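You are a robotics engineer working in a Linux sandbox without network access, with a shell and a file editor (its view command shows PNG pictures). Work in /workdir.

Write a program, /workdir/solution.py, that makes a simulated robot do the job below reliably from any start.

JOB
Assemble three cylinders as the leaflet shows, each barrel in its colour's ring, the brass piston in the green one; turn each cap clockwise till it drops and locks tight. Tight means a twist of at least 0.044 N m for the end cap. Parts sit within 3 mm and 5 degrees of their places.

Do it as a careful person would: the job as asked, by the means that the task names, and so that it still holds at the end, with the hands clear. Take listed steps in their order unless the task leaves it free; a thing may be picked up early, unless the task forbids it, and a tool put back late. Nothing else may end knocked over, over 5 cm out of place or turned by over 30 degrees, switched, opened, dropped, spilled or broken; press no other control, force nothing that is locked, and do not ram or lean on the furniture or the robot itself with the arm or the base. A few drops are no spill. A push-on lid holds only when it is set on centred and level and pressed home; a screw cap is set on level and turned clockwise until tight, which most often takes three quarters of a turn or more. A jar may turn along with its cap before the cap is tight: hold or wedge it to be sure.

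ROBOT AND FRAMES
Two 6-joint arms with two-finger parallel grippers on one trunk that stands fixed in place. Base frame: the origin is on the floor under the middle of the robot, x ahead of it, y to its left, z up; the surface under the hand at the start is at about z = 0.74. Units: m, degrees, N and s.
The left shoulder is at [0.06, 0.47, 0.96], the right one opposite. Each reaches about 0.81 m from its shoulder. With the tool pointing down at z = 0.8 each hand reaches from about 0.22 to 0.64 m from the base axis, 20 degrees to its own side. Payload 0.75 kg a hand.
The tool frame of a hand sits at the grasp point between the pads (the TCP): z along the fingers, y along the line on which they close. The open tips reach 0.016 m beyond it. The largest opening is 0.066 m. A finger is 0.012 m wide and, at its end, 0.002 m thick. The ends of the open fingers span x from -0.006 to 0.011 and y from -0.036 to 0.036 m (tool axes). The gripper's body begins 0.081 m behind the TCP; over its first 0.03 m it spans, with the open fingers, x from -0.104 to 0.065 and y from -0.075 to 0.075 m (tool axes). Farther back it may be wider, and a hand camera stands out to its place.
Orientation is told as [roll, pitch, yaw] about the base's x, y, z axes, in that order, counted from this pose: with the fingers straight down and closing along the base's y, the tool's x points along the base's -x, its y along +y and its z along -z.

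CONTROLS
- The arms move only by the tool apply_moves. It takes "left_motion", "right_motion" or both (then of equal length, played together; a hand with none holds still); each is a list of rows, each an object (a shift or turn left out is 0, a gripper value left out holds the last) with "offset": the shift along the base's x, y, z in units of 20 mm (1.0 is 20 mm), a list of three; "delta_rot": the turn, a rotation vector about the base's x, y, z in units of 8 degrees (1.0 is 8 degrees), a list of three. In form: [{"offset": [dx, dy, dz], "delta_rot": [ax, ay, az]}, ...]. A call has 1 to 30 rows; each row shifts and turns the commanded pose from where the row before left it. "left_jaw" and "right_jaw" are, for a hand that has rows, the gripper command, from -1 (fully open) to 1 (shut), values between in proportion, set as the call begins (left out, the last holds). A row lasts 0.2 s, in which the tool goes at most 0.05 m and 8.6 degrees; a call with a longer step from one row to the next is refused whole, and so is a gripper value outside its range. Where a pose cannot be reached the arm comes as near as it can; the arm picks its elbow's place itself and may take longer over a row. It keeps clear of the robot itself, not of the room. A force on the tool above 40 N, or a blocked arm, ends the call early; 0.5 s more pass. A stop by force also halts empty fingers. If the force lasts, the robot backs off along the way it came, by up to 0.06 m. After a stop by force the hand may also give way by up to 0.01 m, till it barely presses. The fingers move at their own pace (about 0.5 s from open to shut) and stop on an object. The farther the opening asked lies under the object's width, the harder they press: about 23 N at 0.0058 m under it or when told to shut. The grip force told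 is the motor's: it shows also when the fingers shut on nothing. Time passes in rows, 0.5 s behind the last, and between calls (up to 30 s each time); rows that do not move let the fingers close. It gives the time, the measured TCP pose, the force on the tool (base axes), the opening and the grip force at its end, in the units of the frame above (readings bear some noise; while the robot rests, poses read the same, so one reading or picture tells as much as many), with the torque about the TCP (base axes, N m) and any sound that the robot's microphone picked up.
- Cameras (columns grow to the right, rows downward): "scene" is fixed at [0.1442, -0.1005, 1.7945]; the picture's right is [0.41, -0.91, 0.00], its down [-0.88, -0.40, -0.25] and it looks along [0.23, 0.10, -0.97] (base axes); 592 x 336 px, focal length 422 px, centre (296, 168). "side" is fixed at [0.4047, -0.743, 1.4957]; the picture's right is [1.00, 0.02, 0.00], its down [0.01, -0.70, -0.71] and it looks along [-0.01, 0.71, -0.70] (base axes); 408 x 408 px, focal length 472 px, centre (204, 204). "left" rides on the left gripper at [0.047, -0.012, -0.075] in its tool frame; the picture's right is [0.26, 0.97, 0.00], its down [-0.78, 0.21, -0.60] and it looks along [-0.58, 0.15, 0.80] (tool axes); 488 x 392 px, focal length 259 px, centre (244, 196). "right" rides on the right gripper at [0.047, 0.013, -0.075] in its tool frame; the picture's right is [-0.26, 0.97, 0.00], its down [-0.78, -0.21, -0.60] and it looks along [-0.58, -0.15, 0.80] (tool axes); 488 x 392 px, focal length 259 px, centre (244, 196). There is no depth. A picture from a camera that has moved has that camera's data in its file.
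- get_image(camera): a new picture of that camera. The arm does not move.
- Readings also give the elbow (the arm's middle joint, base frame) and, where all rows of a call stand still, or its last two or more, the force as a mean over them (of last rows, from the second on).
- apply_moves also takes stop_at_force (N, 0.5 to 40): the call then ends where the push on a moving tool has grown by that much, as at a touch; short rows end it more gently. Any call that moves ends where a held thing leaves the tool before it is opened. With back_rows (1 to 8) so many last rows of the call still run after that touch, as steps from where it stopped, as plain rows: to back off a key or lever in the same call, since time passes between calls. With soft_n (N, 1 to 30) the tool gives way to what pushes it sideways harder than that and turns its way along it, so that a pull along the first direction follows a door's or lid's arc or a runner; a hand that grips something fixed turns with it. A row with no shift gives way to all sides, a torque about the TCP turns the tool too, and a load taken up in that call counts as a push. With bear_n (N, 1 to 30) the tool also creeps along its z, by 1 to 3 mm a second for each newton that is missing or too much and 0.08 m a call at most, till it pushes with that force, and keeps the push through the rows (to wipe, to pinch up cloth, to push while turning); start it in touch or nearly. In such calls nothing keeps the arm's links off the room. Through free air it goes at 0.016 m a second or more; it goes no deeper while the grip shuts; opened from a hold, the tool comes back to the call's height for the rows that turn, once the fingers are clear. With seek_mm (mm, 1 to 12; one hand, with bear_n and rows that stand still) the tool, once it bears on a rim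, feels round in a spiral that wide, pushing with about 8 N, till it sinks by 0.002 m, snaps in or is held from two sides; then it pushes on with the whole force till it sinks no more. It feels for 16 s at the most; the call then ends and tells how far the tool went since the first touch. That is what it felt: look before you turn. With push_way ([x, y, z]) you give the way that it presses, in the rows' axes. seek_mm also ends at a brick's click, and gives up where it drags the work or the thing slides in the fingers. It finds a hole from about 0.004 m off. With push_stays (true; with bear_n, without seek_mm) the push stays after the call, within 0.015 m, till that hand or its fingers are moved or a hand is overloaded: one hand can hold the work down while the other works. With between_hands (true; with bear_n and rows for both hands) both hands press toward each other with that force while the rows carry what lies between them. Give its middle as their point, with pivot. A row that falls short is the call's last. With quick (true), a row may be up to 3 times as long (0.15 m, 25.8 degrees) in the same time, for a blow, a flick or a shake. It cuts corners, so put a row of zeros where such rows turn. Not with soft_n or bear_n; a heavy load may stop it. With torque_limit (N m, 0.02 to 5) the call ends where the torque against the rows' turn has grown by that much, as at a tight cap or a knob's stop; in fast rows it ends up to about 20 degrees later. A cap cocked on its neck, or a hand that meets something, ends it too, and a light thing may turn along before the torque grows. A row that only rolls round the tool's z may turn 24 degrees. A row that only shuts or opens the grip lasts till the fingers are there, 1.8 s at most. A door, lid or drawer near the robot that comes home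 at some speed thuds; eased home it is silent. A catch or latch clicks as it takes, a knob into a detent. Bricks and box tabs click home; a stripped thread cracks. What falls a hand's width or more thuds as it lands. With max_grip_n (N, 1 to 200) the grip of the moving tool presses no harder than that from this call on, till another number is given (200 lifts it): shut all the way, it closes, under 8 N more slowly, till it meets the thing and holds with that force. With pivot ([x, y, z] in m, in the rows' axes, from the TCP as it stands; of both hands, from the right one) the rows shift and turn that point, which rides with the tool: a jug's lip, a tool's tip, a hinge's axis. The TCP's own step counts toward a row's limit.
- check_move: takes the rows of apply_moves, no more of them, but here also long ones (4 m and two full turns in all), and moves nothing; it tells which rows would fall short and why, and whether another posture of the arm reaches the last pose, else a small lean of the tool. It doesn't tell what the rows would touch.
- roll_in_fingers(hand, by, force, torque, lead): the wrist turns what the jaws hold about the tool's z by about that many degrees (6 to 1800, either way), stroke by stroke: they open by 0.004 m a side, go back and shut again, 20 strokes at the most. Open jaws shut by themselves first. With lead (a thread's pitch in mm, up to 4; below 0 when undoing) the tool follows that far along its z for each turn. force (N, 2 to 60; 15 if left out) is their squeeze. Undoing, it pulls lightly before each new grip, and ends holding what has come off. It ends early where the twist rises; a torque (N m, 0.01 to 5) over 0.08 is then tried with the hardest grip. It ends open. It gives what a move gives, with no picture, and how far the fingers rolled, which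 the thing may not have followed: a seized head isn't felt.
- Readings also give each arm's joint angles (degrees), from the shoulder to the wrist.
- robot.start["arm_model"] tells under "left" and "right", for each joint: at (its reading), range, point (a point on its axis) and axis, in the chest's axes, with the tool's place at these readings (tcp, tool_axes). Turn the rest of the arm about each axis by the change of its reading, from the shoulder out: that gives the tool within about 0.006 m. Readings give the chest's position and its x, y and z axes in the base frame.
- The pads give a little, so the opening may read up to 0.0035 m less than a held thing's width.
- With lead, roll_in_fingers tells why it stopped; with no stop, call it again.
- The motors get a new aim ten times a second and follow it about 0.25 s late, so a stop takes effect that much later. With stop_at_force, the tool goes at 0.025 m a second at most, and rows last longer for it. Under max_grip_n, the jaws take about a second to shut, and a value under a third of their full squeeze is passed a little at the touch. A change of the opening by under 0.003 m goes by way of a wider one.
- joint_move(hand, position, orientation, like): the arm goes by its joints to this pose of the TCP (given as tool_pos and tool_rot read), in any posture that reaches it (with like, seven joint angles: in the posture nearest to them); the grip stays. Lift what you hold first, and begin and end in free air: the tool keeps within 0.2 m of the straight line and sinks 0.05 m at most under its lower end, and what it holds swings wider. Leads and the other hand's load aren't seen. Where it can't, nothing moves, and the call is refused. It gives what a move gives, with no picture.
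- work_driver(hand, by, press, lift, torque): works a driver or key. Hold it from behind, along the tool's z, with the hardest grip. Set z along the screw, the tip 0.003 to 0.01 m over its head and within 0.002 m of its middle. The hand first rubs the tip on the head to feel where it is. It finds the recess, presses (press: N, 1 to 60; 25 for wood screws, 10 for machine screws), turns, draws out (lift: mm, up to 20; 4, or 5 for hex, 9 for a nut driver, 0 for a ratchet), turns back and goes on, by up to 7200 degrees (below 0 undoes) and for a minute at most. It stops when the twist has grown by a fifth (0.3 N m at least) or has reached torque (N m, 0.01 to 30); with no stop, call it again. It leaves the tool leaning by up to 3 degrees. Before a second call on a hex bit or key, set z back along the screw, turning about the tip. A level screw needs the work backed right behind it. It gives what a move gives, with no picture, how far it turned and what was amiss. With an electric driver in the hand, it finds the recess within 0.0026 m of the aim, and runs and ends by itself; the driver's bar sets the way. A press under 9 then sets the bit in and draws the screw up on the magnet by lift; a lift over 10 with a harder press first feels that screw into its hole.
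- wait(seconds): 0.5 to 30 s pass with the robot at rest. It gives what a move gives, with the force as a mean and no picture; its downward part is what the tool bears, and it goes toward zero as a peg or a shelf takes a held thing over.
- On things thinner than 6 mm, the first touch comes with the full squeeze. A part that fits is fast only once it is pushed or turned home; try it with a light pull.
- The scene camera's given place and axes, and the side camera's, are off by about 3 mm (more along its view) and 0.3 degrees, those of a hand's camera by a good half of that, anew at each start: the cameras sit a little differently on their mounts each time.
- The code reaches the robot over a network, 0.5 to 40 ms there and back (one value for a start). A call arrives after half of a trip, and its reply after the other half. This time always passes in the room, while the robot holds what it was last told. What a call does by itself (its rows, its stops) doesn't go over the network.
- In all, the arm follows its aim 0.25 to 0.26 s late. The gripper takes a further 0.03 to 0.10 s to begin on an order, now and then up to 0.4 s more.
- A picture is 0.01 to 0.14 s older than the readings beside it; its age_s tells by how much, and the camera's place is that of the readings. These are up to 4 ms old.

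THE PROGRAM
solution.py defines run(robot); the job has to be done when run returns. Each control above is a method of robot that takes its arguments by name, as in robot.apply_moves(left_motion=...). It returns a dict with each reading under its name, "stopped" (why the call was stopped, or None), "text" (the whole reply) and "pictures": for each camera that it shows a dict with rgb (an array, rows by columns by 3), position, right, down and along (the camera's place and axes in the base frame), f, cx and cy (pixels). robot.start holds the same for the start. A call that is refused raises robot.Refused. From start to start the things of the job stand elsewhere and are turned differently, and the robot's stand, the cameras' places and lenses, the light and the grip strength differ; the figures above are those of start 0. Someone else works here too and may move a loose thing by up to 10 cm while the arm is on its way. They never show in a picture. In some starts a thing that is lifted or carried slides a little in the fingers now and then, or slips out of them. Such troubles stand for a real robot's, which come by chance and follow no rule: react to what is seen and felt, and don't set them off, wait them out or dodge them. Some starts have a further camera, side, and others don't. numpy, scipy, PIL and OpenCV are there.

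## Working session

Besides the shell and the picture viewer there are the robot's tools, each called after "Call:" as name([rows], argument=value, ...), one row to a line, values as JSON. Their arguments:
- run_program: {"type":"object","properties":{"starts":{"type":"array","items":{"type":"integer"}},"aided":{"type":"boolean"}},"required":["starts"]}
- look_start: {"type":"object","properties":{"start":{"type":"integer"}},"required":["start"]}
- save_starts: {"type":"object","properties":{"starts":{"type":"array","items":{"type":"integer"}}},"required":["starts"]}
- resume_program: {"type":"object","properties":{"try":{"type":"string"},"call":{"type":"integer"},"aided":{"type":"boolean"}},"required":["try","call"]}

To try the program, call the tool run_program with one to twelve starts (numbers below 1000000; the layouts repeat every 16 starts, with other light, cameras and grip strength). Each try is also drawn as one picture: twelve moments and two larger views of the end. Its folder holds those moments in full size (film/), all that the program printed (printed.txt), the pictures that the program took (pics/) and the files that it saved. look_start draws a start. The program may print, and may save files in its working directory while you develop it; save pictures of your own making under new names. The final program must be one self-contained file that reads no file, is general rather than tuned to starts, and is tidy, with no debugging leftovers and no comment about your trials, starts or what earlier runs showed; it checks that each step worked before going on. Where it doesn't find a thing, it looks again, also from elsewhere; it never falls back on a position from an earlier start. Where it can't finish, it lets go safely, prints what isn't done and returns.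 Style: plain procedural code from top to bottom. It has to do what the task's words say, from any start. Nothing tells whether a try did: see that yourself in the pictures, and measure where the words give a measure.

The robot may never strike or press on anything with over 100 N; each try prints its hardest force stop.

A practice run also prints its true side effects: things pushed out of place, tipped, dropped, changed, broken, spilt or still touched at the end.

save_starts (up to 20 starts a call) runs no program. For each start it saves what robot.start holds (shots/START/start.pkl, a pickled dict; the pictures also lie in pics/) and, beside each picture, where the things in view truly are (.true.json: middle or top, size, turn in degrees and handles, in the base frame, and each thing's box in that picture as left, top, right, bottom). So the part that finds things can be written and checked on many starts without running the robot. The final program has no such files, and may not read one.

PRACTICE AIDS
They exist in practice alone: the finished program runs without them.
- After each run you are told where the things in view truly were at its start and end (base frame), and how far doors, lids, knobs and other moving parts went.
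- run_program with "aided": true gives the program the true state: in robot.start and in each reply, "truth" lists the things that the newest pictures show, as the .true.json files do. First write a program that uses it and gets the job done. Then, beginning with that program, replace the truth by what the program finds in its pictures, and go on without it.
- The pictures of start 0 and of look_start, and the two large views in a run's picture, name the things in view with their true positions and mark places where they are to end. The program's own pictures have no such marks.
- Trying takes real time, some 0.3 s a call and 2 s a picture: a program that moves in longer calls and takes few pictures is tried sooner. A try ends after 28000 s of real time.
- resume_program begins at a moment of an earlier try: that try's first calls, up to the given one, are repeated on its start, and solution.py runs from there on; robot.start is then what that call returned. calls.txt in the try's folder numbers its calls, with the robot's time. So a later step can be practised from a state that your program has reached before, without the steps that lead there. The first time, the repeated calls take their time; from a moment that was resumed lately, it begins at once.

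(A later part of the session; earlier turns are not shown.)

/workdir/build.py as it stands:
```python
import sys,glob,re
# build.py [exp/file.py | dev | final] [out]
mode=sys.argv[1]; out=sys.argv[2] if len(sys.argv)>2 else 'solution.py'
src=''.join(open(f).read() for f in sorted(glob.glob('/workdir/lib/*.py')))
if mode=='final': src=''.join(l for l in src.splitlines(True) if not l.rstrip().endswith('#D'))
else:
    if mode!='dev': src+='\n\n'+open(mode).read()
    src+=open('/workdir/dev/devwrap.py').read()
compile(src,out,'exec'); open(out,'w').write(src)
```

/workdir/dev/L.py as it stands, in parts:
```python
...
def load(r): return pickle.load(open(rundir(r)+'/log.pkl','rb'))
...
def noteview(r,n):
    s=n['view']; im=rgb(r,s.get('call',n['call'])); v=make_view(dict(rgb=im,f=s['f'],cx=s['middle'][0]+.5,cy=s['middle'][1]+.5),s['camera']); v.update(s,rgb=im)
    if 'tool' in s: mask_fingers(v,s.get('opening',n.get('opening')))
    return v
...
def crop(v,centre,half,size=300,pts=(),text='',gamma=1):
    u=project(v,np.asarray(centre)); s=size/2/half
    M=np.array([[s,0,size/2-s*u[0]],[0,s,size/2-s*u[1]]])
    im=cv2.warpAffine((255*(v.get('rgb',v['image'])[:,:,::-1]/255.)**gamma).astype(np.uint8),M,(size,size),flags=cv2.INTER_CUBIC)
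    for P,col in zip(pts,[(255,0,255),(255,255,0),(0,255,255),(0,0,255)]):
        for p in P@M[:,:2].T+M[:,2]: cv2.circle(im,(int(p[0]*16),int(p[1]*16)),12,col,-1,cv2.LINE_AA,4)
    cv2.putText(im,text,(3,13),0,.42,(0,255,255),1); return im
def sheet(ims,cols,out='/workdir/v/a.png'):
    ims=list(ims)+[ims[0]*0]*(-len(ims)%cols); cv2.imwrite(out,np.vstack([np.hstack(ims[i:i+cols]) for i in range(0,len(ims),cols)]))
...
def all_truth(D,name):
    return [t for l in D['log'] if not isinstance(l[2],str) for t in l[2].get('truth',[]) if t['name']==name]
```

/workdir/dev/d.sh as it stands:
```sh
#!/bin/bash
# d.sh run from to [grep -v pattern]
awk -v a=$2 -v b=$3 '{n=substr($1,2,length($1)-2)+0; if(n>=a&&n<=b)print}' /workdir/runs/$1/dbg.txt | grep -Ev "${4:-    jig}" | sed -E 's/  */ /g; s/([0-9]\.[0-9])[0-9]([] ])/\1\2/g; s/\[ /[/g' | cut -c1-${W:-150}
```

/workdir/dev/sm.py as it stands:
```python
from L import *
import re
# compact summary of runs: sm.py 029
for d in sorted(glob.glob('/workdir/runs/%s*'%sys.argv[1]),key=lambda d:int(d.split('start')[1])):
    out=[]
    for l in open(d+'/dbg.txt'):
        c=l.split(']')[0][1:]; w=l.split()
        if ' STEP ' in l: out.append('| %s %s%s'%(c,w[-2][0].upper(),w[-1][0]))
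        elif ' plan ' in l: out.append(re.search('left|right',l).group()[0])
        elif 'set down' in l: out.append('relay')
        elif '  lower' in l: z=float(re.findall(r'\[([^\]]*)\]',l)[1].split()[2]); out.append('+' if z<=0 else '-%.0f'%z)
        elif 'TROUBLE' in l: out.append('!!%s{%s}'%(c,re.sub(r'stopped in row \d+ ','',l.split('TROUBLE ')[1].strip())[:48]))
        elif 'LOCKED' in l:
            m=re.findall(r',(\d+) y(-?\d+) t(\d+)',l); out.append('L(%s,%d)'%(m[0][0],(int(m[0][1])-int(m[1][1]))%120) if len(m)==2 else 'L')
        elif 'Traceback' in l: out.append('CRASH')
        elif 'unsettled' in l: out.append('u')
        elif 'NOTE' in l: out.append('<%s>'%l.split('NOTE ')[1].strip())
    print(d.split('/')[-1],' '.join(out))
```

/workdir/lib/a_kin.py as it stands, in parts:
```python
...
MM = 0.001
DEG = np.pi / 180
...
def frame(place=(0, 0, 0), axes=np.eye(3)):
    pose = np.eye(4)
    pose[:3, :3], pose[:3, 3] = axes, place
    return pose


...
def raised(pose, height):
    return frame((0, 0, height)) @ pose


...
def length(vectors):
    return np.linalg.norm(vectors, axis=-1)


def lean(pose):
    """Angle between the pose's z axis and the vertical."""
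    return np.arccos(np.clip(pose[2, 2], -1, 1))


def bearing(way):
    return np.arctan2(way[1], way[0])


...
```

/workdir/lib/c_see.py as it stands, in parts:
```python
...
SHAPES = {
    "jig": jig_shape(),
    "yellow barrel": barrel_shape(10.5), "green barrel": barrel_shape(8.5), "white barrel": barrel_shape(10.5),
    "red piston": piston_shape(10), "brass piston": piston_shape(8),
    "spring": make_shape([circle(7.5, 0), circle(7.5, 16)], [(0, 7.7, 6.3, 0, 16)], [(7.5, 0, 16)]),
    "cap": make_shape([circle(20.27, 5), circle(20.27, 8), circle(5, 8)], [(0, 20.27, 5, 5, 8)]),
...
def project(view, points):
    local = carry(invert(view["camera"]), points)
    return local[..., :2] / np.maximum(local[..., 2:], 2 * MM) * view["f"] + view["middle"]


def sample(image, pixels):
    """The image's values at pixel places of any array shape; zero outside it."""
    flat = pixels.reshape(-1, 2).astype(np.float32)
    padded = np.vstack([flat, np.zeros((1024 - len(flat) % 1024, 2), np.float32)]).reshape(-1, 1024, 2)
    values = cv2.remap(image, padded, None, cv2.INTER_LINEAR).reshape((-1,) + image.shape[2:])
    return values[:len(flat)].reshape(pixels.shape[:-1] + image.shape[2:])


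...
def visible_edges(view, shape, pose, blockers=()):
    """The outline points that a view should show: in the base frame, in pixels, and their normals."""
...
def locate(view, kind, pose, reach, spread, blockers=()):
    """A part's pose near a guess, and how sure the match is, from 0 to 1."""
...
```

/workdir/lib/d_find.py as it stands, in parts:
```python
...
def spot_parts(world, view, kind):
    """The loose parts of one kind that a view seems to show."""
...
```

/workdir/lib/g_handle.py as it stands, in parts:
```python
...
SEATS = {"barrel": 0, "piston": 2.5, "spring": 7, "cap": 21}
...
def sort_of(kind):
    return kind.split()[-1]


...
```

Call:
run_program(starts=[1,3,4,7,8,9,10,11], aided=true)

```text
start 1: the program ran to its end; ended at 747 s after 380 calls; force stops 0; side effects: none; picture: runs/033_start1/film.png
truly, at the start (base frame, m): wide-bore barrel middle [0.451, -0.089, 0.752], turned -165.0 degrees; large piston middle [0.382, -0.148, 0.751], turned 88.0 degrees; coil spring middle [0.585, 0.034, 0.748], turned -6.0 degrees; narrow-bore barrel middle [0.381, 0.039, 0.752], turned -120.0 degrees; small piston middle [0.734, -0.235, 0.751], turned 76.0 degrees; coil spring middle [0.5, -0.217, 0.75], turned -150.0 degrees; wide-bore barrel middle [0.42, 0.206, 0.752], turned 21.0 degrees; large piston middle [0.439, 0.032, 0.751], turned 10.0 degrees; coil spring middle [0.363, -0.276, 0.748], turned -123.0 degrees; end cap middle [0.433, -0.232, 0.764], turned -91.0 degrees; end cap middle [0.432, -0.29, 0.764], turned -56.0 degrees; end cap middle [0.431, -0.348, 0.764], turned -21.0 degrees; cap stand middle [0.432, -0.29, 0.752], turned -91.0 degrees; small parts tray middle [0.57, -0.325, 0.744], turned -90.0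 degrees; black plug middle [0.555, -0.551, 0.746], turned -90.0 degrees; black lead middle [0.428, -0.575, 0.743]
truly, at the end (base frame, m): wide-bore barrel middle [0.52, 0.0, 0.766], turned -104.0 degrees; large piston middle [0.382, -0.148, 0.751], turned 88.0 degrees; coil spring middle [0.585, 0.034, 0.748], turned -6.0 degrees; narrow-bore barrel middle [0.52, -0.08, 0.766], turned -139.0 degrees; small piston middle [0.734, -0.235, 0.751], turned 76.0 degrees; coil spring middle [0.5, -0.217, 0.75], turned -150.0 degrees; wide-bore barrel middle [0.52, -0.16, 0.766], turned -119.0 degrees; large piston middle [0.52, -0.001, 0.767], turned 13.0 degrees; coil spring middle [0.363, -0.276, 0.748], turned -123.0 degrees; end cap middle [0.433, -0.232, 0.764], turned -91.0 degrees; end cap middle [0.432, -0.29, 0.764], turned -56.0 degrees; end cap middle [0.431, -0.348, 0.764], turned -21.0 degrees; red tape gun middle [0.509, 0.419, 0.769], turned 10.0 degrees; black lead middle [0.428, -0.575, 0.743]; cap stand middle [0.432, -0.29, 0.752], turned -91.0 degrees; black plug middle [0.555, -0.551, 0.746], turned -90.0 degrees
truly, parts that move: brown carton right bottom flap turns from 90 (shut) to 0 (open) degrees: -0 at the start, -0 to -0 on the way, -0 at the end; brown carton back bottom flap turns from 90 (shut) to 0 (open) degrees: 0 at the start, 0 to 0 on the way, 0 at the end; brown carton right wall turns from 90 (shut) to 0 (open) degrees: 2 at the start, 2 to 2 on the way, 2 at the end; brown carton back wall turns from 90 (shut) to 0 (open) degrees: 178 at the start, 178 to 178 on the way, 178 at the end
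Stopped: the brass piston for the green ring could not be fitted
Not done: the brass piston for the green ring
Not done: the red piston for the white ring
Not done: the spring for the yellow ring
Not done: the spring for the green ring
Not done: the spring for the white ring
Not done: the cap for the yellow ring
Not done: the cap for the green ring
Not done: the cap for the white ring
calls 380 real 356 cpu 52

start 3: the program ran to its end; ended at 901 s after 689 calls; force stops 0; side effects: none; picture: runs/033_start3/film.png
truly, at the start (base frame, m): wide-bore barrel middle [0.271, 0.23, 0.752], turned -122.0 degrees; large piston middle [0.285, -0.163, 0.751], turned 89.0 degrees; narrow-bore barrel middle [0.358, 0.161, 0.752], turned -130.0 degrees; small piston middle [0.653, -0.324, 0.751], turned -165.0 degrees; coil spring middle [0.469, -0.134, 0.748], turned 21.0 degrees; wide-bore barrel middle [0.512, -0.033, 0.752], turned 161.0 degrees; large piston middle [0.234, -0.198, 0.751], turned 130.0 degrees; coil spring middle [0.504, -0.228, 0.748], turned 5.0 degrees; end cap middle [0.315, -0.223, 0.764], turned -76.0 degrees; end cap middle [0.329, -0.279, 0.764], turned -41.0 degrees; end cap middle [0.342, -0.335, 0.764], turned -6.0 degrees; cap stand middle [0.329, -0.279, 0.752], turned -76.0 degrees; small parts tray middle [0.47, -0.325, 0.744], turned -90.0 degrees; leaflet middle [0.706, -0.033, 0.873], turned -92.0 degrees; red tape gun middle [0.409, 0.419, 0.769], turned 10.0 degrees; black plug middle [0.455, -0.551, 0.746], turned -90.0 degrees
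truly, at the end (base frame, m): wide-bore barrel middle [0.42, 0.0, 0.766], turned -8.0 degrees; large piston middle [0.42, -0.001, 0.767], turned 31.0 degrees; coil spring middle [0.42, -0.081, 0.769], turned 114.0 degrees; narrow-bore barrel middle [0.419, -0.08, 0.766], turned -74.0 degrees; small piston middle [0.419, -0.08, 0.767], turned 119.0 degrees; coil spring middle [0.42, -0.162, 0.769], turned -108.0 degrees; wide-bore barrel middle [0.42, -0.16, 0.766], turned 6.0 degrees; large piston middle [0.42, -0.161, 0.767], turned 20.0 degrees; end cap middle [0.419, -0.08, 0.779], turned 166.0 degrees; end cap middle [0.42, 0.0, 0.779], turned -7.0 degrees; end cap middle [0.42, -0.16, 0.779], turned 122.0 degrees; red tape gun middle [0.409, 0.419, 0.769], turned 10.0 degrees; black plug middle [0.455, -0.551, 0.746], turned -90.0 degrees; black lead middle [0.328, -0.575, 0.743]; cap stand middle [0.327, -0.281, 0.752], turned -76.0 degrees; small parts tray middle [0.47, -0.325, 0.744], turned -90.0 degrees
truly, parts that move: brown carton right wall turns from 90 (shut) to 0 (open) degrees: 2 at the start, 2 to 2 on the way, 2 at the end; brown carton right bottom flap turns from 90 (shut) to 0 (open) degrees: -0 at the start, -0 to -0 on the way, -0 at the end
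calls 689 real 488 cpu 46

start 4: the program ran to its end; ended at 974 s after 711 calls; force stops 0; side effects: none; picture: runs/033_start4/film.png
truly, at the start (base frame, m): wide-bore barrel middle [0.533, -0.058, 0.752], turned 108.0 degrees; large piston middle [0.415, 0.05, 0.751], turned 60.0 degrees; coil spring middle [0.514, -0.135, 0.748], turned -40.0 degrees; narrow-bore barrel middle [0.38, 0.294, 0.752], turned -123.0 degrees; small piston middle [0.336, -0.002, 0.751], turned 100.0 degrees; coil spring middle [0.594, -0.172, 0.75], turned 30.0 degrees; wide-bore barrel middle [0.387, 0.206, 0.752], turned -31.0 degrees; large piston middle [0.419, -0.099, 0.751], turned 39.0 degrees; coil spring middle [0.293, -0.125, 0.748], turned -6.0 degrees; end cap middle [0.389, -0.167, 0.764], turned -76.0 degrees; end cap middle [0.403, -0.223, 0.764], turned -41.0 degrees; end cap middle [0.417, -0.279, 0.764], turned -6.0 degrees; cap stand middle [0.403, -0.223, 0.752], turned -76.0 degrees; small parts tray middle [0.528, -0.239, 0.744], turned -95.0 degrees; black lead middle [0.378, -0.475, 0.743]; black plug middle [0.505, -0.451, 0.746], turned -90.0 degrees
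truly, at the end (base frame, m): wide-bore barrel middle [0.47, 0.1, 0.766], turned 20.0 degrees; large piston middle [0.47, 0.1, 0.767], turned -71.0 degrees; coil spring middle [0.47, 0.02, 0.769], turned -171.0 degrees; narrow-bore barrel middle [0.47, 0.02, 0.766], turned -116.0 degrees; small piston middle [0.47, 0.019, 0.767], turned -6.0 degrees; coil spring middle [0.47, -0.058, 0.769], turned -97.0 degrees; wide-bore barrel middle [0.47, -0.06, 0.766], turned -45.0 degrees; large piston middle [0.47, -0.06, 0.767], turned -91.0 degrees; coil spring middle [0.469, 0.099, 0.769], turned -106.0 degrees; end cap middle [0.47, 0.1, 0.779], turned -98.0 degrees; end cap middle [0.47, 0.02, 0.779], turned 122.0 degrees; end cap middle [0.47, -0.06, 0.779], turned 87.0 degrees; black lead middle [0.378, -0.475, 0.743]; red tape gun middle [0.459, 0.519, 0.769], turned 10.0 degrees; black plug middle [0.505, -0.451, 0.746], turned -90.0 degrees; black plug middle [0.505, -0.499, 0.746], turned -90.0 degrees
calls 711 real 521 cpu 45

start 7: the program ran to its end; ended at 906 s after 660 calls; force stops 0; side effects: none; picture: runs/033_start7/film.png
truly, at the start (base frame, m): wide-bore barrel middle [0.445, 0.066, 0.752], turned 87.0 degrees; large piston middle [0.193, -0.32, 0.751], turned -65.0 degrees; narrow-bore barrel middle [0.305, -0.033, 0.752], turned 53.0 degrees; small piston middle [0.42, -0.236, 0.751], turned 70.0 degrees; coil spring middle [0.473, -0.068, 0.748], turned -165.0 degrees; wide-bore barrel middle [0.306, 0.093, 0.752], turned 38.0 degrees; large piston middle [0.26, -0.227, 0.751], turned -28.0 degrees; coil spring middle [0.558, -0.381, 0.748], turned 85.0 degrees; end cap middle [0.271, -0.33, 0.764], turned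 -93.0 degrees; end cap middle [0.268, -0.388, 0.764], turned -58.0 degrees; end cap middle [0.265, -0.446, 0.764], turned -23.0 degrees; small parts tray middle [0.42, -0.375, 0.744], turned -90.0 degrees; cap stand middle [0.268, -0.388, 0.752], turned -93.0 degrees; leaflet middle [0.649, -0.101, 0.873], turned -107.0 degrees; red tape gun middle [0.359, 0.369, 0.769], turned 10.0 degrees
truly, at the end (base frame, m): wide-bore barrel middle [0.37, -0.05, 0.766], turned -56.0 degrees; large piston middle [0.37, -0.209, 0.767], turned -144.0 degrees; narrow-bore barrel middle [0.37, -0.13, 0.766], turned -81.0 degrees; small piston middle [0.369, -0.131, 0.767], turned -44.0 degrees; wide-bore barrel middle [0.37, -0.21, 0.766], turned -85.0 degrees; large piston middle [0.369, -0.05, 0.767], turned -106.0 degrees; end cap middle [0.37, -0.21, 0.779], turned 156.0 degrees; end cap middle [0.37, -0.13, 0.779], turned 158.0 degrees; end cap middle [0.37, -0.05, 0.779], turned -56.0 degrees; red tape gun middle [0.359, 0.369, 0.769], turned 10.0 degrees; small parts tray middle [0.42, -0.375, 0.744], turned -90.0 degrees; cap stand middle [0.268, -0.388, 0.752], turned -92.0 degrees; brown carton right wall middle [0.345, 0.6, 0.744], turned to 2.0 degrees (shut 90.0, open 0.0); black plug middle [0.405, -0.601, 0.746], turned -90.0 degrees; brown carton back wall middle [0.345, 0.635, 0.751], turned to 178.0 degrees (shut 90.0, open 0.0); brown carton right bottom flap middle [0.263, 0.6, 0.744], turned to -0.0 degrees (shut 90.0, open 0.0)
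truly, parts that move: brown carton back wall turns from 90 (shut) to 0 (open) degrees: 178 at the start, 178 to 178 on the way, 178 at the end; brown carton back top flap turns from 90 (shut) to 0 (open) degrees: 0 at the start, 0 to 0 on the way, 0 at the end; brown carton right wall turns from 90 (shut) to 0 (open) degrees: 2 at the start, 2 to 2 on the way, 2 at the end; brown carton right top flap turns from 90 (shut) to 0 (open) degrees: -0 at the start, -0 to -0 on the way, -0 at the end; brown carton right bottom flap turns from 90 (shut) to 0 (open) degrees: -0 at the start, -0 to -0 on the way, -0 at the end; brown carton back bottom flap turns from 90 (shut) to 0 (open) degrees: 0 at the start, 0 to 0 on the way, 0 at the end
calls 660 real 505 cpu 47

start 8: the program ran to its end; ended at 938 s after 725 calls; force stops 0; side effects: none; picture: runs/033_start8/film.png
truly, at the start (base frame, m): wide-bore barrel middle [0.428, 0.194, 0.752], turned -62.0 degrees; large piston middle [0.569, -0.061, 0.751], turned -128.0 degrees; coil spring middle [0.371, -0.024, 0.748], turned -176.0 degrees; narrow-bore barrel middle [0.382, 0.034, 0.752], turned 59.0 degrees; small piston middle [0.589, -0.159, 0.751], turned 53.0 degrees; coil spring middle [0.501, -0.172, 0.748], turned -50.0 degrees; wide-bore barrel middle [0.409, -0.087, 0.752], turned 164.0 degrees; large piston middle [0.54, -0.162, 0.751], turned 165.0 degrees; coil spring middle [0.438, -0.326, 0.748], turned -55.0 degrees; end cap middle [0.311, -0.188, 0.764], turned -69.0 degrees; end cap middle [0.332, -0.242, 0.764], turned -34.0 degrees; end cap middle [0.352, -0.297, 0.764], turned 1.0 degrees; cap stand middle [0.332, -0.242, 0.752], turned -69.0 degrees; small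 parts tray middle [0.52, -0.275, 0.744], turned -90.0 degrees
truly, at the end (base frame, m): wide-bore barrel middle [0.47, 0.05, 0.766], turned -76.0 degrees; large piston middle [0.47, -0.11, 0.767], turned 104.0 degrees; coil spring middle [0.471, 0.05, 0.769], turned 81.0 degrees; narrow-bore barrel middle [0.47, -0.03, 0.766], turned 70.0 degrees; small piston middle [0.469, -0.031, 0.767], turned -63.0 degrees; coil spring middle [0.471, -0.108, 0.769], turned -176.0 degrees; wide-bore barrel middle [0.47, -0.11, 0.766], turned 3.0 degrees; large piston middle [0.47, 0.05, 0.767], turned 86.0 degrees; coil spring middle [0.47, -0.03, 0.769], turned -49.0 degrees; end cap middle [0.47, -0.11, 0.779], turned 122.0 degrees; end cap middle [0.47, -0.03, 0.779], turned -51.0 degrees; end cap middle [0.47, 0.05, 0.779], turned -75.0 degrees; red tape gun middle [0.459, 0.469, 0.769], turned 10.0 degrees; black lead middle [0.378, -0.525, 0.743]; black plug middle [0.505, -0.501, 0.746], turned -90.0 degrees; black plug middle [0.505, -0.549, 0.746], turned -90.0 degrees
truly, parts that move: brown carton right bottom flap turns from 90 (shut) to 0 (open) degrees: -0 at the start, -0 to -0 on the way, -0 at the end; brown carton right wall turns from 90 (shut) to 0 (open) degrees: 2 at the start, 2 to 2 on the way, 2 at the end; brown carton back bottom flap turns from 90 (shut) to 0 (open) degrees: 0 at the start, 0 to 0 on the way, 0 at the end
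calls 725 real 500 cpu 46

start 9: the program ran to its end; ended at 984 s after 736 calls; force stops 0; side effects: none; picture: runs/033_start9/film.png
truly, at the start (base frame, m): wide-bore barrel middle [0.598, 0.338, 0.752], turned -121.0 degrees; large piston middle [0.293, -0.039, 0.751], turned -56.0 degrees; coil spring middle [0.392, -0.13, 0.748], turned 160.0 degrees; narrow-bore barrel middle [0.36, -0.017, 0.752], turned -38.0 degrees; small piston middle [0.566, -0.073, 0.751], turned -62.0 degrees; coil spring middle [0.54, -0.029, 0.748], turned -175.0 degrees; wide-bore barrel middle [0.381, 0.094, 0.752], turned -7.0 degrees; large piston middle [0.449, -0.17, 0.754], turned -148.0 degrees; coil spring middle [0.59, -0.147, 0.748], turned 107.0 degrees; end cap middle [0.364, -0.19, 0.764], turned -114.0 degrees; end cap middle [0.341, -0.243, 0.764], turned -79.0 degrees; end cap middle [0.318, -0.297, 0.764], turned -44.0 degrees; cap stand middle [0.341, -0.243, 0.752], turned -114.0 degrees; small parts tray middle [0.52, -0.275, 0.744], turned -90.0 degrees
truly, at the end (base frame, m): wide-bore barrel middle [0.47, 0.05, 0.766], turned 72.0 degrees; large piston middle [0.47, 0.051, 0.767], turned 164.0 degrees; coil spring middle [0.47, 0.053, 0.769], turned 154.0 degrees; narrow-bore barrel middle [0.469, -0.03, 0.766], turned -160.0 degrees; small piston middle [0.47, -0.03, 0.767], turned -169.0 degrees; coil spring middle [0.47, -0.03, 0.769], turned 77.0 degrees; wide-bore barrel middle [0.47, -0.11, 0.766], turned -171.0 degrees; large piston middle [0.469, -0.11, 0.767], turned 83.0 degrees; coil spring middle [0.47, -0.11, 0.769], turned -13.0 degrees; end cap middle [0.47, 0.05, 0.779], turned -158.0 degrees; end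 cap middle [0.47, -0.11, 0.779], turned 66.0 degrees; end cap middle [0.469, -0.03, 0.779], turned -42.0 degrees; red tape gun middle [0.459, 0.469, 0.769], turned 10.0 degrees; black lead middle [0.378, -0.525, 0.743]; black plug middle [0.505, -0.501, 0.746], turned -90.0 degrees; black plug middle [0.505, -0.549, 0.746], turned -90.0 degrees
truly, parts that move: brown carton right wall turns from 90 (shut) to 0 (open) degrees: 2 at the start, 2 to 2 on the way, 2 at the end; brown carton back bottom flap turns from 90 (shut) to 0 (open) degrees: 0 at the start, 0 to 0 on the way, 0 at the end; brown carton right bottom flap turns from 90 (shut) to 0 (open) degrees: -0 at the start, -0 to -0 on the way, -0 at the end; brown carton back wall turns from 90 (shut) to 0 (open) degrees: 178 at the start, 178 to 178 on the way, 178 at the end; brown carton back top flap turns from 90 (shut) to 0 (open) degrees: 0 at the start, 0 to 0 on the way, 0 at the end
calls 736 real 518 cpu 52

start 10: the program ran to its end; ended at 942 s after 727 calls; force stops 0; side effects: none; picture: runs/033_start10/film.png
truly, at the start (base frame, m): wide-bore barrel middle [0.537, 0.06, 0.752], turned 130.0 degrees; large piston middle [0.415, -0.14, 0.751], turned 113.0 degrees; coil spring middle [0.589, -0.24, 0.748], turned 28.0 degrees; narrow-bore barrel middle [0.372, 0.158, 0.752], turned -30.0 degrees; small piston middle [0.327, -0.111, 0.751], turned -144.0 degrees; coil spring middle [0.691, -0.235, 0.748], turned 41.0 degrees; wide-bore barrel middle [0.316, -0.06, 0.752], turned -8.0 degrees; large piston middle [0.517, -0.163, 0.751], turned -164.0 degrees; coil spring middle [0.545, -0.082, 0.748], turned 59.0 degrees; end cap middle [0.364, -0.197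, 0.764], turned -110.0 degrees; end cap middle [0.344, -0.251, 0.764], turned -75.0 degrees; end cap middle [0.324, -0.306, 0.764], turned -40.0 degrees; cap stand middle [0.344, -0.251, 0.752], turned -110.0 degrees; small parts tray middle [0.52, -0.275, 0.744], turned -90.0 degrees; leaflet middle [0.73, 0.042, 0.873], turned -87.0 degrees; red tape gun middle [0.459, 0.469, 0.769], turned 10.0 degrees
truly, at the end (base frame, m): wide-bore barrel middle [0.47, 0.05, 0.766], turned 6.0 degrees; large piston middle [0.469, -0.109, 0.767], turned 53.0 degrees; coil spring middle [0.471, -0.03, 0.769], turned -48.0 degrees; narrow-bore barrel middle [0.471, -0.03, 0.766], turned 83.0 degrees; small piston middle [0.47, -0.03, 0.767], turned -143.0 degrees; coil spring middle [0.468, -0.11, 0.769], turned 68.0 degrees; wide-bore barrel middle [0.47, -0.11, 0.766], turned -8.0 degrees; large piston middle [0.469, 0.05, 0.767], turned 60.0 degrees; end cap middle [0.47, -0.11, 0.779], turned 96.0 degrees; end cap middle [0.47, 0.05, 0.779], turned -112.0 degrees; end cap middle [0.471, -0.03, 0.779], turned -42.0 degrees; red tape gun middle [0.459, 0.469, 0.769], turned 10.0 degrees; black lead middle [0.378, -0.525, 0.743]; black plug middle [0.505, -0.501, 0.746], turned -90.0 degrees; black plug middle [0.505, -0.549, 0.746], turned -90.0 degrees; cap stand middle [0.344, -0.252, 0.752], turned -110.0 degrees
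truly, parts that move: brown carton right bottom flap turns from 90 (shut) to 0 (open) degrees: -0 at the start, -0 to -0 on the way, -0 at the end; brown carton right wall turns from 90 (shut) to 0 (open) degrees: 2 at the start, 2 to 2 on the way, 2 at the end; brown carton back bottom flap turns from 90 (shut) to 0 (open) degrees: 0 at the start, 0 to 0 on the way, 0 at the end; brown carton back wall turns from 90 (shut) to 0 (open) degrees: 178 at the start, 178 to 178 on the way, 178 at the end
calls 727 real 516 cpu 47

start 11: the program ran to its end; ended at 996 s after 735 calls; force stops 0; side effects: none; picture: runs/033_start11/film.png
truly, at the start (base frame, m): wide-bore barrel middle [0.601, 0.026, 0.752], turned -43.0 degrees; large piston middle [0.364, 0.081, 0.751], turned -100.0 degrees; coil spring middle [0.479, -0.068, 0.748], turned -14.0 degrees; narrow-bore barrel middle [0.433, 0.115, 0.752], turned 66.0 degrees; small piston middle [0.68, -0.235, 0.751], turned 164.0 degrees; coil spring middle [0.584, 0.095, 0.748], turned -136.0 degrees; wide-bore barrel middle [0.598, 0.235, 0.752], turned -15.0 degrees; large piston middle [0.408, -0.043, 0.751], turned -13.0 degrees; coil spring middle [0.597, -0.042, 0.748], turned -123.0 degrees; end cap middle [0.426, -0.104, 0.764], turned -91.0 degrees; end cap middle [0.424, -0.162, 0.764], turned -56.0 degrees; end cap middle [0.423, -0.22, 0.764], turned -21.0 degrees; cap stand middle [0.424, -0.162, 0.752], turned -91.0 degrees; leaflet middle [0.767, 0.118, 0.873], turned -87.0 degrees; small parts tray middle [0.57, -0.175, 0.744], turned -90.0 degrees
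truly, at the end (base frame, m): wide-bore barrel middle [0.52, 0.15, 0.766], turned -107.0 degrees; large piston middle [0.52, 0.151, 0.767], turned 165.0 degrees; coil spring middle [0.52, 0.069, 0.769], turned -53.0 degrees; narrow-bore barrel middle [0.52, 0.07, 0.766], turned 24.0 degrees; small piston middle [0.52, 0.071, 0.767], turned 79.0 degrees; coil spring middle [0.52, 0.153, 0.769], turned 104.0 degrees; wide-bore barrel middle [0.52, -0.01, 0.766], turned -124.0 degrees; large piston middle [0.52, -0.01, 0.767], turned -87.0 degrees; coil spring middle [0.52, -0.009, 0.769], turned 150.0 degrees; end cap middle [0.52, 0.15, 0.779], turned 131.0 degrees; end cap middle [0.52, 0.07, 0.779], turned -94.0 degrees; end cap middle [0.52, -0.01, 0.779], turned -14.0 degrees; black lead middle [0.428, -0.425, 0.743]; blue lead middle [0.429, -0.575, 0.743]; red tape gun middle [0.509, 0.569, 0.769], turned 10.0 degrees; black plug middle [0.555, -0.449, 0.746], turned -90.0 degrees
calls 735 real 532 cpu 47
```

```bash
cd /workdir; cp -r lib lib_ok033; python3 build.py final solution_033.py; cd dev; python3 sm.py 033 | sed -E 's/\| [0-9]+ [BPS][ygw] [lr] \+ //g' | cut -c1-420; ./d.sh 033_start1 180 260 '    jig|axis' | head -20; grep PARTS ../runs/033_start1/dbg.txt
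```

```text
033_start1 | 115 Bw l relay -8 | 220 Pg !!253{no brass piston is to be seen} | 253 Pg !!288{no brass piston is to be seen} | 288 Pg l !!320{the brass piston is not where it was} | 320 Pg r !!348{the brass piston is not where it was} | 348 Pg !!379{no brass piston is to be seen}
033_start3 | 326 Sg r u + | 421 Cy r -0 | 459 Cy L(779,1) | 515 Cg r -1 | 547 Cg L(779,0) | 594 Cw r u -1 | 632 Cw <n> L(779,116)
033_start4 | 379 Sw r !!381{the spring is not where it was} | 418 Cy r u -2 | 479 Cy L(779,2) | 527 Cg r -2 | 567 Cg L(779,118) | 622 Cw r -2 | 662 Cw L(779,12)
033_start7 | 375 Cy r -13 | 407 Cy <n> L(779,0) | 468 Cg r -2 | 497 Cg <n> <n> L(779,119) | 574 Cw r -0 | 609 Cw L(779,1)
033_start8 | 75 Bg r !!79{the green barrel is not where it was} | 165 Py r !!170{the red piston is not where it was} | 259 Pw r -9 + | 446 Cy r -2 | 493 Cy L(779,1) | 547 Cg r -1 | 593 Cg L(779,119) | 644 Cw r -3 | 676 Cw L(779,119)
033_start9 | 247 Pw r !!251{the red piston is not where it was} | 251 Pw r !!260{the red piston is not where it was} | 382 Sw r -5 + | 450 Cy r -1 | 493 Cy L(779,10) | 540 Cg r -2 | 584 Cg L(779,118) | 635 Cw r -1 | 672 Cw <n> L(779,117)
033_start10 | 123 Bw r u u + | 450 Cy r -2 | 491 Cy L(779,2) | 543 Cg r + | 591 Cg L(779,115) | 643 Cw r -2 | 678 Cw L(779,104)
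033_start11 | 40 By l u + | 319 Sg r relay -5 | 349 Sg l !!352{the spring is not where it was} | 441 Cy l -0 | 482 Cy L(779,118) | 530 Cg r u -2 | 572 Cg <n> L(779,2) | 634 Cw r -1 | 686 Cw L(779,110)
[180] examine red piston 0.7 [-0.2 -0.2 0. ] lean 0.2 T<piston 439,32,751 y10 t0>
[186] at grip [-0.3 -0.3 -0.0 -0.2 0.0 0.4]
[187] closed 6.40
[189] slides [0.6 0.5 0.4 0.4]
[189] held 0.6 [0.1 0.0 0. -0. 1.0 0. ] lean 0.9 T<piston 438,33,777 y9 t0>
[192] slides [0.4 0.5 0.5 0.3]
[192] held 0.5 [-2.5 -0.0 5.3 0. -0.3 -0. ] lean 11.1 T<piston 518,0,810 y14 t12>
[194] slides [0.6 0.6 0.5 0.4]
[194] held 0.6 [-0.2 -0.0 0. 0. -1.4 -0. ] lean 11.2 T<piston 519,2,806 y14 t12>
[215] lower 19 [-2.0 0.4 -2.7] 0 T<piston 518,1,779 y14 t12>
[220] SEATED red piston yellow 0.6 [0.8 -0.1 -0.1] T<piston 520,-1,767 y13 t0>
[220] gap error -1.74
[220] STEP brass piston green
[253] TROUBLE no brass piston is to be seen
[253] STEP brass piston green
[41] PARTS cap 433,-294 0.93 | cap 432,-352 0.91 | cap 432,-234 0.87 | green barrel 379,39 0.97 | red piston 381,-149 0.73 | red piston 438,31 0.78 | spring 290,-41 0.69 | spring 366,-275 0.83 | spring 584,34 0.76 | white barrel 423,202 0.95 | yellow barrel 450,-89 0.94
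```

```bash
cd /workdir/dev; cat > t33.py <<'E'
from L import *
r=sys.argv[1]; D=load(r); at=np.array([float(sys.argv[2]),float(sys.argv[3]),750])/1000; kind=sys.argv[4]
m=[n for n in D['notes'] if n['tag']=='mat'][0]; print('leaflet',m['leaflet'][:3,3],bearing(m['leaflet'][:,0])/DEG,[(t['centre'],t['yaw']) for t in all_truth(D,'leaflet')][:1])
world=dict(jig=m['jig'],leaflet=m['leaflet'],fitted=[],loose=[],stand=[]); ims=[]
for n in [n for n in D['notes'] if n['tag'] in('survey','search')][:26]:
    v=noteview(r,n)
    if sample(v['clear'],project(v,at))<.5 or length(v['camera'][:3,3]-at)>.5: continue
    P=[p for p in spot_parts(world,v,kind) if length(p['pose'][:3,3]-at)<.03]
    ims.append(crop(v,at,40,200,[visible_edges(v,SHAPES[kind],p['pose'])[1][::4] for p in P],text='%d '%n['view']['call']+' '.join('%.2f'%p['score'] for p in P)))
sheet(ims[:12],6)
E
python3 t33.py 033_start1 734 -235 'brass piston'
```

```text
leaflet [0.75 0.01 0.74] 0.5729577951308232 [([0.75, 0.006, 0.873], -89.0)]
```

View /workdir/v/a.png

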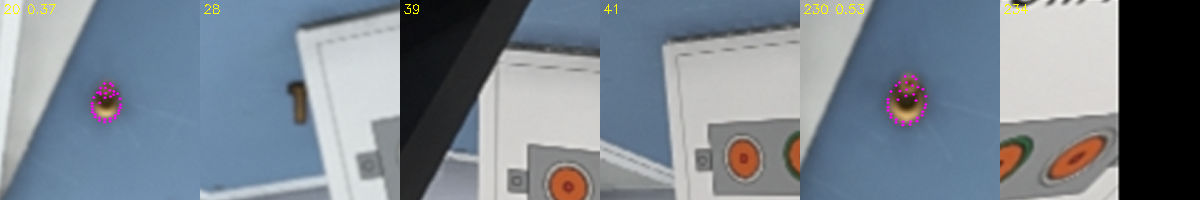

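```bash
cd /workdir/dev; ./d.sh 033_start7 388 425 '    jig|exam|grip'; echo; ./d.sh 033_start8 272 305 '    jig|exam|grip|axis'; echo; ./d.sh 033_start9 247 270 '    jig|grip|STEP|gap|SEAT'; echo; ./d.sh 033_start11 346 356 '    jig|grip|STEP'
```

```text
[388] slides [0.8 0.7 0.5 0.2]
[388] held 0.8 [-0.7 -0.1 -0.3 -1.1 -0.3 0.4] lean 0.9 T<cap 264,-445,795 y-23 t2>
[391] slides [0.7 0.5 0.5 0.3]
[391] held 0.7 [-0.6 -0.0 -0.2 -1.3 -0.4 0.4] lean 0.2 T<cap 367,-51,800 y128 t1>
[391] axis 0.8 [-0.3 -0.9 1. ]
[393] slides [0.7 0.6 0.5 0.3]
[393] held 0.7 [-0.9 0. -0.2 -1.2 -1.7 0.4] lean 1.2 T<cap 368,-50,794 y123 t1>
[393] axis 0.8 [0.9 -0.1 -0.1]
[402] lower 4 [-0.4 -0.6 12.9] 1 T<cap 370,-51,794 y124 t1>
[407] SEATED cap yellow 0.3 [-0.3 0.4 -0.0] T<cap 366,-52,783 y124 t7>
[407] STEP cap yellow
[409] cap 0.7 [-3.4 -1.0 2.4 -2.8 5.4 -0. ] T<cap 366,-52,783 y124 t7> T<barrel 370,-50,766 y80 t0>
[419] NOTE n
[424] cap 0.7 [-0.2 0.0 0.1 0.8 -0.1 0. ] T<cap 370,-50,779 y124 t0> T<barrel 370,-50,766 y79 t0>
[424] stroke 1 0.0 350.0 0.00

[272] slides [0.6 0.5 0.3 0.3]
[272] held 0.6 [0.0 -0. 0. -0.0 1.6 0.0] lean 9.9 T<piston 472,-111,805 y-123 t12>
[274] slides [0.6 0.5 0.3 0.4]
[274] held 0.6 [0.0 0. 0. -0.0 1.8 0.0] lean 11.7 T<piston 471,-108,798 y-123 t14>
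[302] lower 22 [5.3 3.8 8.7] 11 T<piston 478,-105,791 y-123 t13>
[304] slides [0.6 0.5 0.3 0.5]
[304] held 0.6 [0.0 0.0 0. -0.0 1.7 0.0] lean 12.3 T<piston 472,-108,796 y-123 t14>

[247] plan red piston [451.8 -171.4 740. ] right tilt -20.0 yaw 90.0 cost 0.0 True
[249] examine red piston 0.6 [-1.5 0.5 0. ] lean 0.0 T<piston 449,-170,754 y-148 t19>
[251] examine red piston 0.5 [0.3 -0.3 0. ] lean 0.1 T<piston 449,-170,754 y-148 t19>
[251] TROUBLE the red piston is not where it was
[256] plan red piston [451.2 -170.1 740. ] right tilt -20.0 yaw 90.0 cost 0.0 True
[258] examine red piston 0.6 [-0.8 -0.6 0. ] lean 0.3 T<piston 449,-170,754 y-148 t19>
[260] examine red piston 0.4 [0.1 0.1 0. ] lean 0.3 T<piston 449,-170,754 y-148 t19>
[260] TROUBLE the red piston is not where it was
[265] plan red piston [451.2 -169.9 740. ] right tilt -20.0 yaw 90.0 cost 0.0 True
[267] examine red piston 0.6 [-0.5 -0.6 0. ] lean 0.3 T<piston 449,-170,754 y-148 t19>
[269] examine red piston 0.5 [0.0 -0.2 0. ] lean 0.3 T<piston 449,-170,754 y-148 t19>

[346] lower 12 [0.1 1.0 5.4] 2 T<spring 378,4,748 y0 t0>
[349] plan spring [379.7 3.9 739.4] left tilt -20.0 yaw 110.0 cost 0.0 True
[352] examine spring 0.0 [11.2 -8.8 0. ] lean 0.1 T<spring 318,14,748 y-4 t0>
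[352] TROUBLE the spring is not where it was
[355] plan spring [321.5 13.6 740. ] left tilt -27.0 yaw 20.0 cost 0.0 True
```

```bash
cd /workdir/dev; cat > t34.py <<'E'
from L import *
R={}
for d in sorted(glob.glob('/workdir/runs/033*')+glob.glob('/workdir/runs/031_start0')+glob.glob('/workdir/runs/029_start0')):
    r=d.split('/')[-1]; D=load(r)
    for n in [n for n in D['notes'] if n['tag']=='seated']:
        k,p=n['fits'][0]; s=sort_of(k); v=noteview(r,n)
        if s=='cap': continue
        ring=n['ring']; axis,bs=locate(v,ring+' barrel',raised(frame(p[:3,3]),-SEATS[s]*MM),3*MM,(1,1,.3,.1,.1,.01)); B=[(SHAPES[ring+' barrel'],axis)]
        pk='brass piston' if ring=='green' else 'red piston'
        if s=='barrel':
            q,sc=locate(v,k,axis,2*MM,(2,2,2,5,5,.01)); R.setdefault('barrel',[]).append(sc); R.setdefault('barrel z',[]).append((q-axis)[2,3]*10); R.setdefault('barrel lean',[]).append(lean(q)/DEG/100)
        for kk,pres,absn in ((pk,'piston','barrel'),('spring','spring','piston')):
            if s not in (pres,absn): continue
            sc=locate(v,kk,raised(axis,SEATS[pres]*MM),(3 if kk=='spring' and ring!='green' else 1)*MM,(1,1,.05,.5,.5,.01),B)[1]
            hi=max(locate(v,kk,raised(axis,h*MM),6*MM,(3,3,.05,12,12,.01),B)[1] for h in (17,23.4))
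            t=min([t for t in D['log'][n['call']-1][2]['truth'] if pres in t['name']] or [dict(centre=np.zeros(3))],key=lambda t:length(t['centre']-p[:3,3]))
            tag=kk+(' absent' if s==absn else ' STUCK' if t['centre'][2]>.772 else ' in')
            R.setdefault(tag,[]).append(sc); R.setdefault(tag+' hi-',[]).append(hi-sc)
for k,v in sorted(R.items()): print(k,*['%.0f'%(100*x) for x in sorted(v)])
E
python3 t34.py
```

```text
barrel 77 77 78 84 84 87 87 88 90 90 91 91 91 91 92 92 92 92 92 93 94 94 94 94 95 95 96 98 99 99
barrel lean 0 0 0 0 0 0 1 1 1 1 1 1 1 1 1 1 1 1 1 1 1 1 1 1 1 1 2 2 3 4
barrel z -1 -1 -1 -0 -0 -0 -0 -0 -0 -0 -0 -0 -0 -0 -0 0 0 0 0 0 0 0 0 0 0 0 0 0 0 0
brass piston absent 35 45 45 47 52 53 55 55 55 59
brass piston absent hi- 2 3 6 7 8 10 12 12 24 28
brass piston in 66 70 71 75 76 80 82 86 88
brass piston in hi- -19 -17 -12 -1 -1 -0 7 14 17
red piston absent 0 0 0 0 0 0 0 0 0 0 38 44 44 47 48 48 52 52 53 56
red piston absent hi- -6 0 0 0 0 0 0 0 0 0 0 5 5 6 8 13 16 17 18 22
red piston in 48 50 52 59 63 64 65 66 66 66 67 68 71 73 79 83 86
red piston in hi- -32 -25 -21 -12 -11 -11 -4 -2 -1 1 8 11 14 14 21 21 23
spring STUCK 14 29 40 49 50
spring STUCK hi- 1 2 2 7 16
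spring absent 13 13 14 19 19 20 20 22 22 22 24 25 27 27 27 28 30 44 48 48 49 51 52 53 54 54
spring absent hi- -7 -6 -4 -4 -4 -3 -3 -2 -1 11 12 14 16 16 16 17 18 19 19 21 23 26 26 28 30 31
spring in 25 26 28 30 30 31 32 32 32 33 33 34 39 40 46 53 54 56 64
spring in hi- -11 -7 -6 -6 -3 5 7 8 9 9 9 11 13 13 16 16 17 17 18
```

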